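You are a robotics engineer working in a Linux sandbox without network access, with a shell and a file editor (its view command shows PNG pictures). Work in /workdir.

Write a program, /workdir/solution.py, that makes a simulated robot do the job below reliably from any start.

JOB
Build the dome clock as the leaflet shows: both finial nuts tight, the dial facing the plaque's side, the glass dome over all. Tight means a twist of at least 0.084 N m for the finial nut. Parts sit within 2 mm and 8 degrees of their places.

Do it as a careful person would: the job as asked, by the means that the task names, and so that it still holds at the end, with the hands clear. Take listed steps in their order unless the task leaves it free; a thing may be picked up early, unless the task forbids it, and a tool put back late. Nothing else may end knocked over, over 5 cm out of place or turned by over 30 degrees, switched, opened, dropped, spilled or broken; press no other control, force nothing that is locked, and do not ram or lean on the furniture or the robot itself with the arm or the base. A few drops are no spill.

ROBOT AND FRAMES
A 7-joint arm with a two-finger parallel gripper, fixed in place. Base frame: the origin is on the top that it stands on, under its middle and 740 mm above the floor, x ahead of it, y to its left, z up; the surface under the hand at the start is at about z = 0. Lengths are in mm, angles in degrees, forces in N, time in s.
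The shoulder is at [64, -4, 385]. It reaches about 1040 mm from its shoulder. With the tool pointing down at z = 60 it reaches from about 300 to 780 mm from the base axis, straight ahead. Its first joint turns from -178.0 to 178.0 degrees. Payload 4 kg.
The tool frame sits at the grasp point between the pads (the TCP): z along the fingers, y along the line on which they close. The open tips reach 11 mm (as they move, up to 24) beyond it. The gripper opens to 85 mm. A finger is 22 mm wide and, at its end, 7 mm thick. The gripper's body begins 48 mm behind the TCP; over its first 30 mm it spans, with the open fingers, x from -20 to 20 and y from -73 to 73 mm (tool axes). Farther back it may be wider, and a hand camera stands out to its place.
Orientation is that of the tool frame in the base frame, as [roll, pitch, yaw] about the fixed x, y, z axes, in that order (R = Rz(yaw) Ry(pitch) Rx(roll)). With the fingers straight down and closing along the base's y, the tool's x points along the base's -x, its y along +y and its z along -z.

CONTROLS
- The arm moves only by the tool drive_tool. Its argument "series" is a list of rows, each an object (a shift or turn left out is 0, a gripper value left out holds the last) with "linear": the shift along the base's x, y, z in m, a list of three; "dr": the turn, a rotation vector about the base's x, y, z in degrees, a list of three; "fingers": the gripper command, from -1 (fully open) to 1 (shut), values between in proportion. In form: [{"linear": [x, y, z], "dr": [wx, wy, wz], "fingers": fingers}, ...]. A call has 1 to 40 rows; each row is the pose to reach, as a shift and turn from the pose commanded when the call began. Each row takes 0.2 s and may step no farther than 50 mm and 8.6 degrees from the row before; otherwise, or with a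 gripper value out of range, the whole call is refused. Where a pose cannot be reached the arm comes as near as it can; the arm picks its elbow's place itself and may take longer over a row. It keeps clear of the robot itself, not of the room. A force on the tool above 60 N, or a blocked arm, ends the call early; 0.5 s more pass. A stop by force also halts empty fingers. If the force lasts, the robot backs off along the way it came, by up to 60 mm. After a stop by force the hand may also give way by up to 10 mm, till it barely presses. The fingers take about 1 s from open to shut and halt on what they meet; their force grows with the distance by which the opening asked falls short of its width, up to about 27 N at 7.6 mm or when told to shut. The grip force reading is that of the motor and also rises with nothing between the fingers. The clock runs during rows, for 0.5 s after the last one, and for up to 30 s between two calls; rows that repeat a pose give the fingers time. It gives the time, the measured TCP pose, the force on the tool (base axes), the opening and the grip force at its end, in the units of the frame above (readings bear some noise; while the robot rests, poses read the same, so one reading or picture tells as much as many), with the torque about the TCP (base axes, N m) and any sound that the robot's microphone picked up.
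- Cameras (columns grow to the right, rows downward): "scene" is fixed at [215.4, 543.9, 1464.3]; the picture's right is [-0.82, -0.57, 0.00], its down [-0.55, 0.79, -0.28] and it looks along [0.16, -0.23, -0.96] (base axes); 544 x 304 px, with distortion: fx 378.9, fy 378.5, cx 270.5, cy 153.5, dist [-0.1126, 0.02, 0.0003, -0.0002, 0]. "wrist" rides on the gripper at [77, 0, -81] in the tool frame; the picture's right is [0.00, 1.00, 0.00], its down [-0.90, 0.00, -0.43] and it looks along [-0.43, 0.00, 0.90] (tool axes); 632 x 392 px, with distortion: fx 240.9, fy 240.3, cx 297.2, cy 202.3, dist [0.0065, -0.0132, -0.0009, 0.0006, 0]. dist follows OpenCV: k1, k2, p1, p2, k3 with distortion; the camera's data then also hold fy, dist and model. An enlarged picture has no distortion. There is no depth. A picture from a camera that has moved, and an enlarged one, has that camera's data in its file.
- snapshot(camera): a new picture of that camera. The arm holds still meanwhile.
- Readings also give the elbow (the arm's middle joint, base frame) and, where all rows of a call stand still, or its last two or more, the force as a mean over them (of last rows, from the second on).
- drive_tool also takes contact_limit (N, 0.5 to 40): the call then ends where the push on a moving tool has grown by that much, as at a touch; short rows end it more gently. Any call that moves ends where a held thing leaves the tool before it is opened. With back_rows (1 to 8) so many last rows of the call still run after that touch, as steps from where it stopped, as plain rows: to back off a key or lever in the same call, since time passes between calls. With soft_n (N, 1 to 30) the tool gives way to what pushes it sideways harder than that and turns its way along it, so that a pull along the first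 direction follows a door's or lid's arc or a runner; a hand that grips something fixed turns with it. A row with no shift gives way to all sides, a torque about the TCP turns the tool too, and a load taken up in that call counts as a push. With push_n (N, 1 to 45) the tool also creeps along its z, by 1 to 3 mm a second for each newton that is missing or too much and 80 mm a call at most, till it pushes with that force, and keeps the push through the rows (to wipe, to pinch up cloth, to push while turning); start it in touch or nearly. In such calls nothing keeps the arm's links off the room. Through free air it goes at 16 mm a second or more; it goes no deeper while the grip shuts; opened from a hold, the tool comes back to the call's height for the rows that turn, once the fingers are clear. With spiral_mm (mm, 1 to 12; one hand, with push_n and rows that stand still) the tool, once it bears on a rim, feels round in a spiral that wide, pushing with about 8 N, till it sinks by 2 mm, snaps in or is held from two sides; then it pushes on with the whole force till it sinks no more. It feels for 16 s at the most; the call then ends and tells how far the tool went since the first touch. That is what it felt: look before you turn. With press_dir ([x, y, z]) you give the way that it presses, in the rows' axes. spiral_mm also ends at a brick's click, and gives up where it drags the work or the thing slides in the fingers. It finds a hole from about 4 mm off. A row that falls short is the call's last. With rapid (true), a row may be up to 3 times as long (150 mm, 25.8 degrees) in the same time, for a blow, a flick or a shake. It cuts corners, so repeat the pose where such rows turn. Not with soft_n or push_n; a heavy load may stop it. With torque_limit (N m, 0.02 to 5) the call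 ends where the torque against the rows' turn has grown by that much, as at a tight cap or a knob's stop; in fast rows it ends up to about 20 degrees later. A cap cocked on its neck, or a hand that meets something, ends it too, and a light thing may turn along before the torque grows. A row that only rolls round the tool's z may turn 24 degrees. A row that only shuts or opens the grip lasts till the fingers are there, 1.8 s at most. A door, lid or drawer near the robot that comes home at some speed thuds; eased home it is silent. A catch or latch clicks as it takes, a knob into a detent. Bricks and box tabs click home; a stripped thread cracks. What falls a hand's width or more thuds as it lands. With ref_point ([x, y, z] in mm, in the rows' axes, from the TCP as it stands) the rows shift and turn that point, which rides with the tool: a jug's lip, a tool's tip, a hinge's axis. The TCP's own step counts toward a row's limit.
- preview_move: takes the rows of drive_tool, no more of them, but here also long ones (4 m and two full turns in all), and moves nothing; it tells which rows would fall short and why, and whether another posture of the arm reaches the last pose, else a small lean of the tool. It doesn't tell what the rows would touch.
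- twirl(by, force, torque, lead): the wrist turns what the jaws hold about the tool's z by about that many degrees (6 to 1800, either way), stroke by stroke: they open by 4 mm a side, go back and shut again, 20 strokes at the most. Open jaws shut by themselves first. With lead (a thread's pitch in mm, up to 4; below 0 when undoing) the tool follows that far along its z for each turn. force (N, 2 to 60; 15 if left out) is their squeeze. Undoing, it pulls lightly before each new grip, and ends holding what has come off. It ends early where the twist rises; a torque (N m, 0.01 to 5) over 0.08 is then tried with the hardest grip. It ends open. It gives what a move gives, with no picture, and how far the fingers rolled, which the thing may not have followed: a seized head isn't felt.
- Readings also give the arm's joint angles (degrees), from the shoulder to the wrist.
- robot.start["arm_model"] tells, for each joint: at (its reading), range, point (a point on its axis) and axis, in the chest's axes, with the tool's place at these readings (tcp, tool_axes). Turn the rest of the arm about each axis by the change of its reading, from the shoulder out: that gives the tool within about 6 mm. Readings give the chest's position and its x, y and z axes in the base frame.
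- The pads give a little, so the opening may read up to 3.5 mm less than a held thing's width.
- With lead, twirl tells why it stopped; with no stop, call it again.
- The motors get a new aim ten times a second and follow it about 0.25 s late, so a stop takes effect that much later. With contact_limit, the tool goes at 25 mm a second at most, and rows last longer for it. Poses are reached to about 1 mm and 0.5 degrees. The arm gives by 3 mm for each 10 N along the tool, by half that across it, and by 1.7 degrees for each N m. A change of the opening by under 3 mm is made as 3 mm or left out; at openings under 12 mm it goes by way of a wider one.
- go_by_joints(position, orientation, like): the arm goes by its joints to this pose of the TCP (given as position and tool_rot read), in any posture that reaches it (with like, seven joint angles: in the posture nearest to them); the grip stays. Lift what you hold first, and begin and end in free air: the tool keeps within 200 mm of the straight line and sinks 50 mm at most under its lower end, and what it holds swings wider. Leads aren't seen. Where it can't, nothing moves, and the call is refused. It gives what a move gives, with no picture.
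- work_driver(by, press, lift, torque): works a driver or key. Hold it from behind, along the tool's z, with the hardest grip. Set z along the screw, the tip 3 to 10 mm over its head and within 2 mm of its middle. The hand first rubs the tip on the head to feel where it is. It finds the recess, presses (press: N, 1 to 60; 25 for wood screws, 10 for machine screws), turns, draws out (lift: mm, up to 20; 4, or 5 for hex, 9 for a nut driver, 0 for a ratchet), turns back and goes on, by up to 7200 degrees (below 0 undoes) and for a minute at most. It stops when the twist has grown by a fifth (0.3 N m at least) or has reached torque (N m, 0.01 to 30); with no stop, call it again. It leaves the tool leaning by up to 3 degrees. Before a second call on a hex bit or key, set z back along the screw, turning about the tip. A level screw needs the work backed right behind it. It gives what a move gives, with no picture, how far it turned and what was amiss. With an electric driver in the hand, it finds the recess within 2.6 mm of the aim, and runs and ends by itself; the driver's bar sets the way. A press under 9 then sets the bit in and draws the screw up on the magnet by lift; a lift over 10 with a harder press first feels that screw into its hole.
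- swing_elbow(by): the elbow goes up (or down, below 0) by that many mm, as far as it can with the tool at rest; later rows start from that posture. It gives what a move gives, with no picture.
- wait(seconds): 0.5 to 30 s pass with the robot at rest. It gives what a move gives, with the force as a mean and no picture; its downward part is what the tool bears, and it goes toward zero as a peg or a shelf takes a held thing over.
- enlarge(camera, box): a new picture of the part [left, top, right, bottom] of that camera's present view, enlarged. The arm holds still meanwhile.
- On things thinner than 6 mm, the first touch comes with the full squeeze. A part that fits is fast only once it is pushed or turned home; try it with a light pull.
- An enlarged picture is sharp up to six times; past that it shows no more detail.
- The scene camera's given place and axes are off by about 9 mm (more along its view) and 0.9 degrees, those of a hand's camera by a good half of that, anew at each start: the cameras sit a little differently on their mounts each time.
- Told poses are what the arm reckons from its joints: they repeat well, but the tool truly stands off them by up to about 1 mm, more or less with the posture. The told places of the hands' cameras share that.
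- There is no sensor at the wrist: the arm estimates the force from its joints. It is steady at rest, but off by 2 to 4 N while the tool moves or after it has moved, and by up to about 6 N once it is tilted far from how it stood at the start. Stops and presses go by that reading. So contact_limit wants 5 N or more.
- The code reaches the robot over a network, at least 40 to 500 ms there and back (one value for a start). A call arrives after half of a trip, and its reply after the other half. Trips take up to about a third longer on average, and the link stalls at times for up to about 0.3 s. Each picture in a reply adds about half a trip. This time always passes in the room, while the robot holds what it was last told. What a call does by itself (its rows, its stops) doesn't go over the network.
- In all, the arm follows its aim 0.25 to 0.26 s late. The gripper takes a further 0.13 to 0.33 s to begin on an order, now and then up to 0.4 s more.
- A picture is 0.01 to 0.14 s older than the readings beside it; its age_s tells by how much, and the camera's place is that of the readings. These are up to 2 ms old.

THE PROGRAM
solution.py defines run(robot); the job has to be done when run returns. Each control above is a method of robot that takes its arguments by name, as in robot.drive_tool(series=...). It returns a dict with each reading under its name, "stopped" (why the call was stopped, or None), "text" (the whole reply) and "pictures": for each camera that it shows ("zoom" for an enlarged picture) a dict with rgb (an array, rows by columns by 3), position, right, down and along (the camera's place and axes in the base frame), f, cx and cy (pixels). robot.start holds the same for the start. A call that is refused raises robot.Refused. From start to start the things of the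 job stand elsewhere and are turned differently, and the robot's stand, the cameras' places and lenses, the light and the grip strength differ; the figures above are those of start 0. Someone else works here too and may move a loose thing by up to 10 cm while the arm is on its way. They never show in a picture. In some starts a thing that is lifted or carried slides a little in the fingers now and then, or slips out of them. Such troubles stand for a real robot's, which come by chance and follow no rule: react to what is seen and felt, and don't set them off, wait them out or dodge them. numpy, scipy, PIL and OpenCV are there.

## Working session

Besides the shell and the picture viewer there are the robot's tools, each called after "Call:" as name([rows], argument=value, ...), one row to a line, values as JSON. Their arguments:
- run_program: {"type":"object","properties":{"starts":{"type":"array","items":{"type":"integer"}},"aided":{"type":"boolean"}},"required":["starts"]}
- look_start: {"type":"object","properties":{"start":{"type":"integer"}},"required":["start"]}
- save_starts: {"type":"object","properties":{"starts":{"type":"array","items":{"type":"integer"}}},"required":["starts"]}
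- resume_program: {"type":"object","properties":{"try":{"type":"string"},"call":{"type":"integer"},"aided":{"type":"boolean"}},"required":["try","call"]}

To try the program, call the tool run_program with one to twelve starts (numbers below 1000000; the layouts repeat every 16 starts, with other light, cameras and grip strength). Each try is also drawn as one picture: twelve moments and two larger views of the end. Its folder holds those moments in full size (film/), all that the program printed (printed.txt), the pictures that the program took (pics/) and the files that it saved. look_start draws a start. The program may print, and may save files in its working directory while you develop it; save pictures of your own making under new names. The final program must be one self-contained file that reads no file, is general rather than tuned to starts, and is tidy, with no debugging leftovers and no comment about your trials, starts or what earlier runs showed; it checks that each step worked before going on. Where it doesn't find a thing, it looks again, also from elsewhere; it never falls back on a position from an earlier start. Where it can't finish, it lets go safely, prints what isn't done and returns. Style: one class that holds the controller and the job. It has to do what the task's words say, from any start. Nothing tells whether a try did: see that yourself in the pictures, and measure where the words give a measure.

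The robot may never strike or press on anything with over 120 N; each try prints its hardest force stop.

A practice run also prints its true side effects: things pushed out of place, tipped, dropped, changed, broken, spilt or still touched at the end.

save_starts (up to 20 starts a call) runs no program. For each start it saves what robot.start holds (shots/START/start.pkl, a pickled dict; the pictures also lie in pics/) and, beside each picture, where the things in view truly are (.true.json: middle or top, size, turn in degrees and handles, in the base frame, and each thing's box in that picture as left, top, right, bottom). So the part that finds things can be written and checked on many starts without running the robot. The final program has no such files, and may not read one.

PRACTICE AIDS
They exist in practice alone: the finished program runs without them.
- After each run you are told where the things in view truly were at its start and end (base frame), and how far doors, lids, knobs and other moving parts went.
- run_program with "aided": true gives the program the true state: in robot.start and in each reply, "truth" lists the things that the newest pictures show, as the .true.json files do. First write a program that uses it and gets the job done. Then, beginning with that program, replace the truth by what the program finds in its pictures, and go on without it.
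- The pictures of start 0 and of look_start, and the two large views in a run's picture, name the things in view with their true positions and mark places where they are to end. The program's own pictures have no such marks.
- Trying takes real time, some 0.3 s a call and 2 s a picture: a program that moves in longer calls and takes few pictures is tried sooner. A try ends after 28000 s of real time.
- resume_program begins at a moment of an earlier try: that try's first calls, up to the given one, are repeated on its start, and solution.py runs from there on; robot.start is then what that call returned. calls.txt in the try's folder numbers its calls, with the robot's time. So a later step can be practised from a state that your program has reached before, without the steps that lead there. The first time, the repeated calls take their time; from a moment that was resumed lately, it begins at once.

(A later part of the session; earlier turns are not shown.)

View /workdir/pics/t.png

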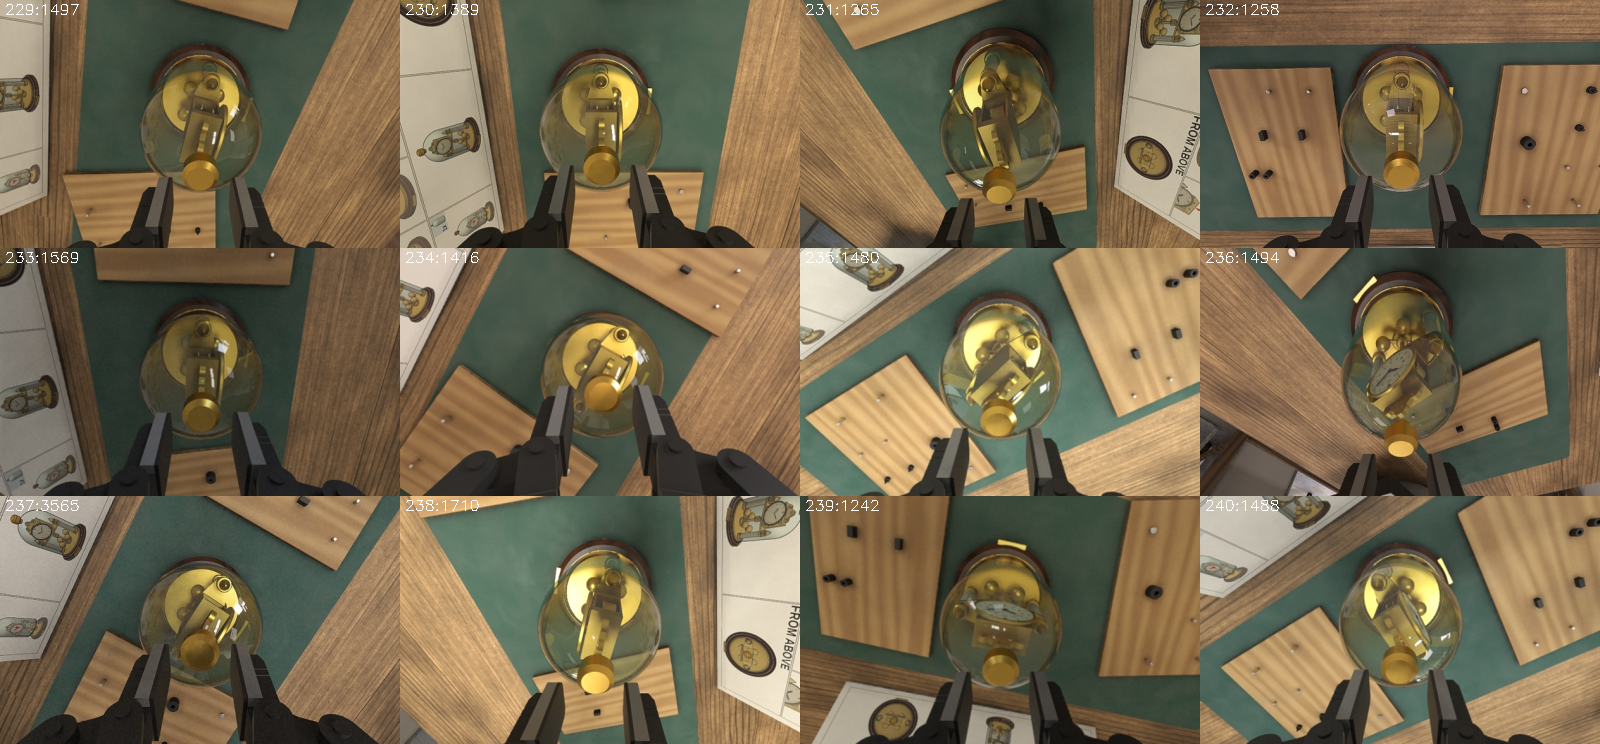

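View /workdir/runs/040_start237/film.png

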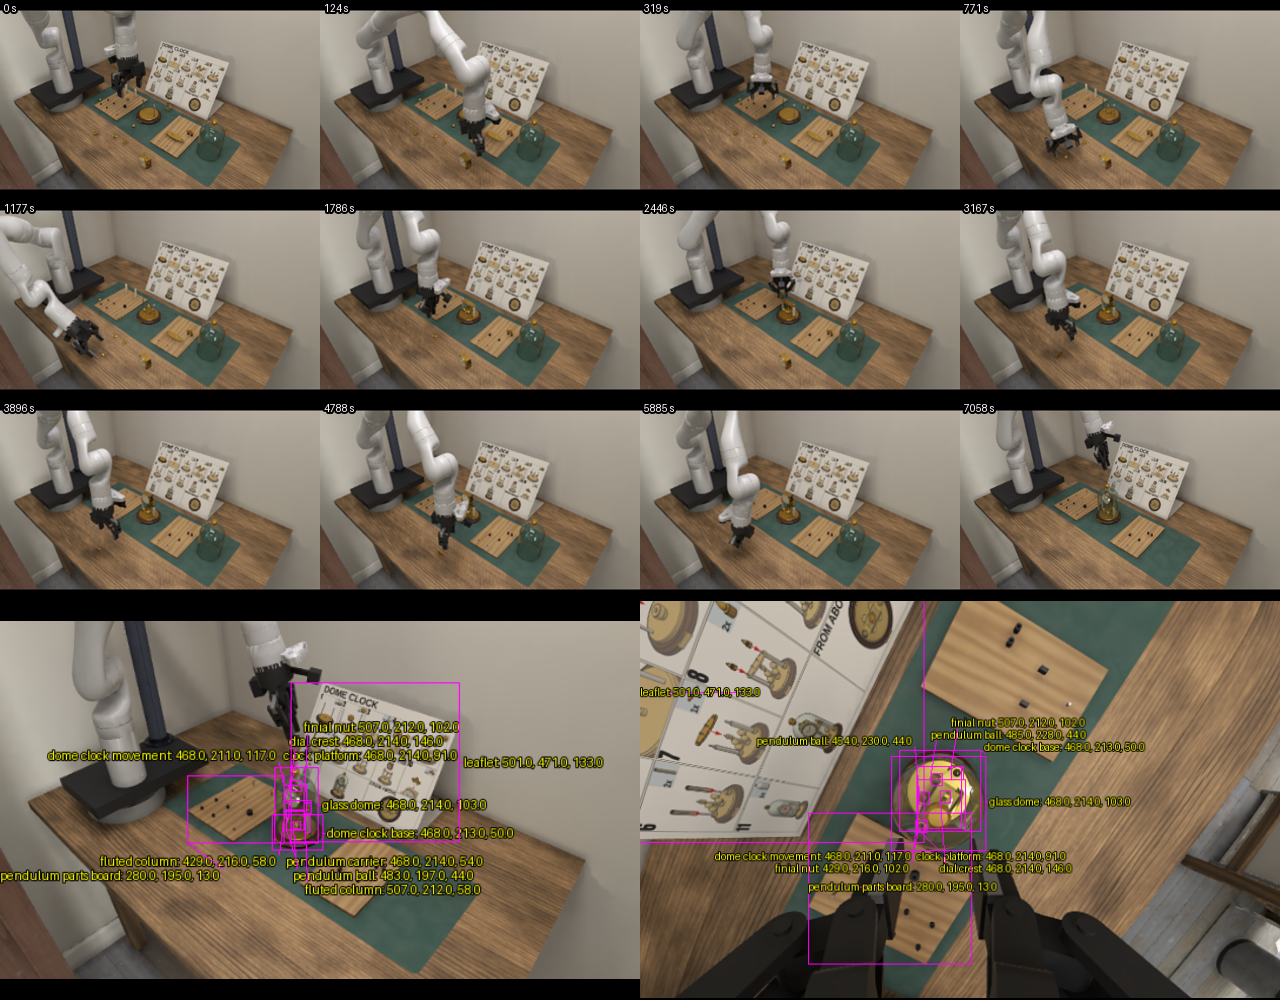

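```bash
cd /workdir && wc -l dev/p*.py && cat dev/p6.py
```

```text
   211 dev/p1.py
   233 dev/p2.py
   139 dev/p3.py
   270 dev/p4.py
    98 dev/p4b.py
   600 dev/p5.py
   350 dev/p6.py
   202 dev/p7.py
   118 dev/patch.py
    27 dev/patch_stock.py
    13 dev/patch_survey.py
  2261 total

    def search(self):
        """Looks for the missing parts around the places where something was lost, and then all over the table."""
        while self.lost:
            place = self.lost.pop() * [1, 1, 0]
            if self.missing() and DOME not in self.missing():
                self.withdraw()
                self.open_to(85)
                self.floor = LOOSE_TOP
                views = self.look(place, 150, 4, 22, 400, but=self.things)
                self.scan(views, grid(-170, 170, -170, 170, 2.5, 0, shift(place)))
                if self.missing() and np.linalg.norm(place - self.the(BASE).pose[:3, 3]) < 130:
                    self.scan_clock()
        if self.missing():
            self.withdraw()
            self.open_to(85)
            self.scan(self.survey(), self.whole_table())
        if self.missing():
            self.scan_clock()

    def lose(self, thing):
        """Forgets where a thing is, but not where to begin the search for it."""
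        self.things.remove(thing)
        self.lost.append(carry(thing.pose, thing.kind.shape.middle))

    def loose(self, kind):
        """A loose part of a kind, after a search if need be: one that lies on the clock, else the nearest."""
        if not any(thing.kind is kind and thing.seat is None for thing in self.things):
            self.search()
        for thing in sorted(self.things, key=lambda thing: (self.support(thing.pose[:3, 3]) < PLATE_TOP,
                                                            np.linalg.norm(thing.pose[:3, 3] - self.tool[:3, 3]))):
            if thing.kind is kind and thing.seat is None:
                return thing
        raise Trouble(f"no {kind.name} was found")

    def note(self, thing, pose):
        """Notes a new pose of a thing; what is seated on it goes along."""
        change, thing.pose = pose @ inverse(thing.pose), pose
        for other in self.things:
            if other.seat is not None and other.kind.host is thing.kind:
                self.note(other, change @ other.pose)

    def refit(self, thing, views, reach, slack, enough=SEEN):
        """Corrects the pose of a thing by some views, and tells whether they show it."""
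        slack = (*slack[:5], slack[5] if thing.kind.period else 0.01)
        others = self.others(thing) + ([(self.held.kind.shape, self.tool @ self.grip.hold, 1.0)] if self.held else [])

        def settle(T):
            return fit(thing.kind.shape, T, views, others, np.geomspace(reach, 0.2, 5), slack)

        pose, share, length = settle(thing.pose)
        if share < 0.56 and reach >= 2:
            rivals = [settle(shift(1.3 * reach * heading(degrees)) @ thing.pose) for degrees in range(0, 360, 45)]
            rival = max(rivals, key=lambda result: result[1] * result[2])
            if rival[1] > max(0.3, share + 0.08):
                pose, share, length = rival
        seen = share > enough and length > 10
        if seen:
            self.note(thing, pose)
        return seen

    # ------------------------------------------------------------------------------- planning

    def access(self, kind, grip, pose, cloud, rise):
        """How hard it is to have the hand on a thing at a pose and to rise from there, with the opening to use."""
        tool = pose @ inverse(grip.hold)
        joints, awkward = posture(tool, self.joints)
        best = Record(cost=np.inf)
        if joints is None or posture(shift(Z * rise) @ tool, joints)[0] is None or not passes(*limbs(joints)[:2], cloud):
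            return best
        own = carry(pose, kind.shape.cloud)
        if kind is NUT and pose[2, 3] > 80:
            awkward += abs(joints[6] - STROKE / 2)
        for penalty, play, margin in ((30, 6, 1), (12, 9, 2), (0, 9, 4)):
            gap = max(grip.width + play, 13)
            margin -= 0.8 * (grip is self.grip)  # what is in the hand never lies there quite as planned
            if not (all(self.clear(tool, opening, cloud, margin, 1.0) for opening in (gap, grip.width))
                    and not touches(hand(round(gap)), tool, own, 1.0, 1.0)):
                break
            best = Record(cost=penalty + 0.3 * awkward + self.misgivings(tool), tool=tool, pose=pose, gap=gap, grip=grip)
        return best

    def goal(self, kind, seat):
        """The pose in which a part is to sit, given its seat on the base."""
        host = self.the(kind.host)
        return host.pose @ inverse(host.seat) @ seat

    def placing(self, kind, grip, seat, cloud):
        """The best way to put a part, held with some grip, on its seat, and from how high it has to drop there."""
        best = Record(cost=np.inf)
        if kind is NUT and not coaxial(grip) or angle(grip.hold[:3, 2], -Z) > 62:
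            return best
        for drop in kind.drops:
            for pose in kind.variants(shift(Z * drop) @ self.goal(kind, seat)) if 3 * drop < best.cost else ():
                way = self.access(kind, grip, pose, cloud, kind.entry + 25)
                way.cost, way.drop = way.cost + 3 * drop, drop
                best = min(best, way, key=lambda way: way.cost)
        return best

    def choose_grip(self, thing, estimate, outlook, rough=False):
        """The best way to pick a thing up. What follows is judged by a quick estimate and by a thorough outlook."""
        kind, cloud = thing.kind, self.obstacles(but=[thing])
        poses = np.array([thing.pose] if rough else kind.variants(thing.pose))
        options = []
        for grip in rough_grips(thing) if rough else grips(kind):
            bound = grip.cost + estimate(grip)
            tools = poses @ inverse(grip.hold)
            bottoms = (tools[:, 2, :3] @ hand(round(grip.width)).corners.T).min(axis=1) + tools[:, 2, 3]
            above = (bottoms > self.support(thing.pose[:3, 3], -8) + 1) & (tools[:, 2, 2] < -0.3) & (bound < np.inf)
            options += [(bound + 30 * abs(tools[i, 2, 1]) + self.dice.random(), grip, poses[i]) for i in np.nonzero(above)[0]]
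        best, outlooks = Record(cost=np.inf), {}
        for bound, grip, pose in sorted(options, key=lambda option: option[0]):
            if bound > best.cost - 15 or len(outlooks) > 40:
                break
            if outlooks.get(id(grip), 0) < np.inf:
                way = self.access(kind, grip, pose, cloud, 50)
                if bound + way.cost < best.cost:
                    if id(grip) not in outlooks:
                        outlooks[id(grip)] = outlook(grip, cloud)
                    way.cost += bound + outlooks[id(grip)]
                    best = min(best, way, key=lambda way: way.cost)
        return best

    def coaxial_grip(self, thing):
        """The best way to take a thing so that the wrist turns it about its own axis."""
        return self.choose_grip(thing, lambda grip: 0 if coaxial(grip) else np.inf, lambda *_: 0)

    def hindrance(self, points, but=()):
        """How much the hand would be hindered in handling a part from all sides at each of some places on the table."""
        out, cloud = np.linalg.norm((points - SHOULDER)[:, :2], axis=1), self.obstacles(but)[::4]
        space = np.min([(cdist(points[:, :2], part[:, :2]) - 0.7 * np.minimum(part[:, 2], 150)).min(axis=1)
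                        for part in np.array_split(cloud, 40)], axis=0)
        space = np.minimum(space, self.wall - carry(inverse(self.mat), points)[:, 1] - 105)
        awkward = 0.25 * np.abs(out - 450) + 0.8 * np.maximum(bearing((points - SHOULDER).T) - 55, 0)
        return np.where(self.over_table(points, -70) & (out > 330) & (out < 640), awkward + np.maximum(90 - space, 0), np.inf)

    def free_spots(self):
        """Places on the table with room all around and not far from the hand, the best first."""
        points = grid(-100, 700, -600, 700, 20).reshape(-1, 3)
        far = np.linalg.norm(points - self.tool[:3, 3], axis=1)
        return points[np.argsort(self.hindrance(points) + 0.06 * far + 10 * self.dice.random(len(points)))]

    # ------------------------------------------------------------------------------- handling

    def stereo(self, place, size):
        """Close views of a place from where the hand is and, if there is room, from a little to the side before."""
        here, cloud, views = self.aim, self.obstacles(), []
        for side in SIDES:
            aside = shift(Z * 15) @ here @ shift(0, 45 * side, 0)
            if all(self.clear(shift(Z * 15) @ here @ shift(0, step * side, 0), self.gap, cloud, 5, 5, self.grip)
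                   for step in (9, 18, 27, 36, 45)) and posture(aside, self.joints)[0] is not None:
                self.rise(15)
                self.check(self.glide(aside))
                views.append(self.close_up(place, size))
                self.check(self.glide(shift(Z * 15) @ here))
                self.check(self.glide(here))
                break
        return views + [self.close_up(place, size)]

    def grasp(self, thing, way):
        """Closes the fingers on a thing, after a last look at where it is, unless something hides it by then."""
        if way.cost == np.inf:
            raise Trouble(f"the hand cannot get at the {thing.kind.name}")
        kind, grip, thing.pose = thing.kind, way.grip, way.pose
        self.withdraw()
        self.open_to(way.gap)
        self.travel(shift(Z * 25) @ way.tool)
        middle = carry(thing.pose, kind.shape.middle)
        views = self.stereo(middle, kind.shape.radius + 6)
        level = np.abs(thing.pose[2, 1:3]).max() > 0.9998
        seen = self.refit(thing, views, 2.5, (3, 3, 0.7, 0.1, 0.1, 5) if level or kind is BALL else (3, 3, 1, 4, 4, 4))
        if not seen and best_views(views, middle, self.others(thing)):
            self.lose(thing)
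            raise Trouble(f"the {kind.name} is no longer where it was")
        tool = thing.pose @ inverse(grip.hold)
        tool[2, 3] = max(tool[2, 3], way.tool[2, 3] - 0.5)
        self.check(self.lower(shift(Z * 15) @ tool, 5))
        self.check(self.lower(tool, 3))
        ground = self.support(thing.pose[:3, 3])
        if kind in (CREST, PLATFORM) and carry(thing.pose, grip.point)[2] < ground + 6:  # a thin plate that lies flat
            self.check(self.glide(shift(Z * (ground - 1.2 - lowest(hand(round(grip.width)), tool))) @ tool, 1))
        self.open_to(0)
        if not max(grip.least, EMPTY) < self.gap < grip.width + 2.5:
            self.shunned.append(tool)
            self.lose(thing)
            self.let_go(way.gap)
            raise Trouble(f"the fingers missed the {kind.name}")
        self.held, self.grip = thing, Record(hold=inverse(self.tool) @ thing.pose, width=grip.width)

    def pick(self, thing, way):
        self.grasp(thing, way)
        self.rise(22, 4)
        self.sight_held()

    def sight_held(self):
        """Measures how the held thing lies in the hand, where it may have slid. Returns the view."""
        kind = self.held.kind
        view = self.close_up(carry(self.tool @ self.grip.hold, kind.shape.middle) - 4 * Z, kind.shape.radius + 10)
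        expected = self.tool @ self.grip.hold  # the picture has refined the pose of the tool
        pitch = 0.01 if kind is BALL else 1.0

        def settle(T, play):
            return fit(kind.shape, T, [view], self.others(), np.geomspace(0.6 + play / 3, 0.2, 5),
                       (play, 0.6, play, 0.5 * pitch, 4 * play * pitch, 0.5 * pitch), expected, axes=self.tool[:3, :3])

        pose, share, length = settle(expected, 0.7)
        slid = np.linalg.norm(pose[:3, 3] - expected[:3, 3]) > 1.5
        if slid or share < 0.4:
            pivot = self.tool @ shift(Z * (fingertip(self.grip.width) - 4))
            starts = [pivot @ shift(x, 0, z) @ turn(Y, tilt) @ inverse(pivot) @ expected
                      for x, z, tilt in product((0, 4, -4), (0, 4, -4, 8), (0,) if kind is BALL else (0, 12, -12))]
            rival = max((settle(T, 5) for T in starts), key=lambda result: result[1] * result[2])
            if slid or share < max(SEEN, rival[1] / 1.2):
                pose, share, length = rival
        if share < SEEN or length < 5:
            raise Trouble(f"the {kind.name} is not seen in the fingers")
        self.grip.hold = inverse(self.tool) @ pose
        return view

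    def let_go(self, gap):
        """Opens the fingers and rises clear of what they held."""
        self.held = self.grip = None
        self.open_to(gap)
        self.rise(25, 5)

    def resting_place(self):
        """The best way to put the held thing on a free spot, as upright as the hand can.

        A crest that is held flat goes on a post instead, where the hand can take it at a slant.
        """
        kind, cloud = self.held.kind, self.obstacles()
        costs, heights = releases(kind, self.grip)
        flat = kind is CREST and costs.min() < 130
        spots = [carry(self.the(LEFT_BOARD).pose, PEDESTAL)] if flat else self.free_spots()[:40:3]
        turning = {towards: abs(wrap(towards - bearing(self.tool[:3, 0]))) / 12 + 12 * self.dice.random()
                   for towards in range(0, 360, 20)}
        best = Record(cost=np.inf)
        for i in np.argsort(costs)[:2 if flat else 30]:
            for rank, spot in enumerate(spots):
                for towards in turning if costs[i] + 4 * rank < best.cost - 25 else ():
                    pose = pointing(towards, LEANS[i], Z * (heights[i] + self.support(spot))) @ self.grip.hold
                    pose = shift(spot - carry(pose, kind.shape.middle) * [1, 1, 0]) @ pose
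                    way = self.access(kind, self.grip, pose, cloud, 50)
                    way.cost, way.spot = way.cost + costs[i] + 4 * rank + turning[towards], spot
                    if flat and way.cost < best.cost:
                        way.cost += self.choose_grip(Thing(kind, pose), lambda grip: 3 * abs(grip.pitch), lambda *_: 0).cost
                    best = min(best, way, key=lambda way: way.cost)
        if best.cost == np.inf:
            raise Trouble(f"there is no place to set the {kind.name} down")
        return best

    def set_down(self):
        """Sets the held thing down and sees how it came to rest."""
        thing, kind, way = self.held, self.held.kind, self.resting_place()
        self.travel(shift(Z * 15) @ way.tool)
        self.lower(way.tool, 2)
        self.let_go(way.gap + 4)
        self.withdraw()
        self.open_to(85)
        if kind is not DOME:
            self.things.remove(thing)
            self.floor = LOOSE_TOP
            thing = self.identify(way.spot, [kind])
            self.floor = 0.0
        if thing:
            thing.staged = True
        else:
            self.lost.append(way.spot)
            self.search()

    def examine_ball(self, ball):
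        """Looks all around a ball for its hole. One that shows no hole stands on it."""
        self.open_to(85)
        middle = carry(ball.pose, 7.5 * Z)
        views = self.look(middle, 12, 2, 35, 135, but=[ball]) + self.look(middle, 12, 6, 75, 135, but=[ball])
        if not self.refit(ball, views, 1.5, (2, 2, 0.7, 0.01, 0.01, 0.01)):
            self.lose(ball)
            raise Trouble("the ball is no longer where it was")
        middle = carry(ball.pose, 7.5 * Z)
        hole, plainness = find_hole(ball.pose, views, self.others(ball))
        ball.pose = shift(middle) @ swing(-Z, hole if plainness > 12 else -Z) @ shift(-7.5 * Z)

    def staging(self, thing):
        """The best way to pick a thing up in order to set it down elsewhere."""
        for rough in (False, True):
            way = self.choose_grip(thing, lambda grip: releases(thing.kind, grip)[0].min(), lambda *_: 50, rough)
            if way.cost < np.inf:
                break
        return way

    def make_room(self, thing):
        """Sets aside a loose part that keeps the hand from a thing."""
        options = []
        for other in list(self.things):
            distance = np.linalg.norm(other.pose[:2, 3] - thing.pose[:2, 3])
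            if other is not thing and other.kind.holds and other.seat is None and distance < 260:
                self.things.remove(other)
                helps = self.staging(thing).cost < np.inf
                self.things.append(other)
                if helps or distance < 45 + other.kind.shape.radius and not other.staged:
                    options.append((distance - 300 * helps, other))
        for _, other in sorted(options, key=lambda option: option[0]):
            way = self.staging(other)
            if way.cost < np.inf:
                self.pick(other, way)
                return self.set_down()
        place = carry(inverse(self.the(BASE).pose) @ thing.pose, thing.kind.shape.middle)
        try:
            if np.linalg.norm(place[:2]) < ROD and self.fitted(CARRIER) and not self.fitted(PLATFORM):
                self.sweep(np.copysign(SWEEP, wrap(bearing(place), 180)))  # away from the nearer rod
        finally:
            self.lose(thing)
        raise Trouble(f"the hand cannot get at the {thing.kind.name}")

    def sweep(self, degrees):
        """Turns the carrier, so that its arms push out what has fallen between them."""
        carrier = self.the(CARRIER)
        before = carrier.pose
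        self.grasp(carrier, self.coaxial_grip(carrier))
        self.held = self.grip = None
        carrier.pose = CARRIER.nearest(carrier.pose, before)
        reply = self.robot.twirl(by=-float(degrees), force=15, torque=0.07)
        self.read(reply)
        self.note(carrier, carrier.pose @ turn(Z, np.copysign(reply["fingers rolled"], degrees)))
        self.let_go(self.gap)
        self.sight_carrier()

    def fetch(self, kind, seat):
        """Takes a part of a kind with a grip that serves to put it on its seat, by way of a free spot if need be."""
        for _ in range(6):
            thing = self.loose(kind)
            if kind is BALL and (thing.staged or self.hindrance(thing.pose[None, :3, 3], [thing])[0] < 35):
                thing.staged = True
                self.examine_ball(thing)
            upright = angle(thing.pose[:3, 2], Z) < 3 and (kind is not BALL or thing.staged)
            direct = staging = Record(cost=np.inf)
            if upright or kind in (CARRIER, CREST, DOME):
                direct = self.choose_grip(thing, lambda grip: 0.4 * abs(grip.pitch),
                                          lambda grip, cloud: self.placing(kind, grip, seat, cloud).cost)
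            if direct.cost > 70 and not (thing.staged and direct.cost < np.inf):
                staging = self.staging(thing)
            if min(direct.cost, staging.cost) == np.inf:
                self.make_room(thing)
                continue
            self.pick(thing, direct if direct.cost < staging.cost else staging)
            if direct.cost < staging.cost:
                return thing
            self.set_down()
        raise Trouble(f"the {kind.name} could not be turned upright")
```

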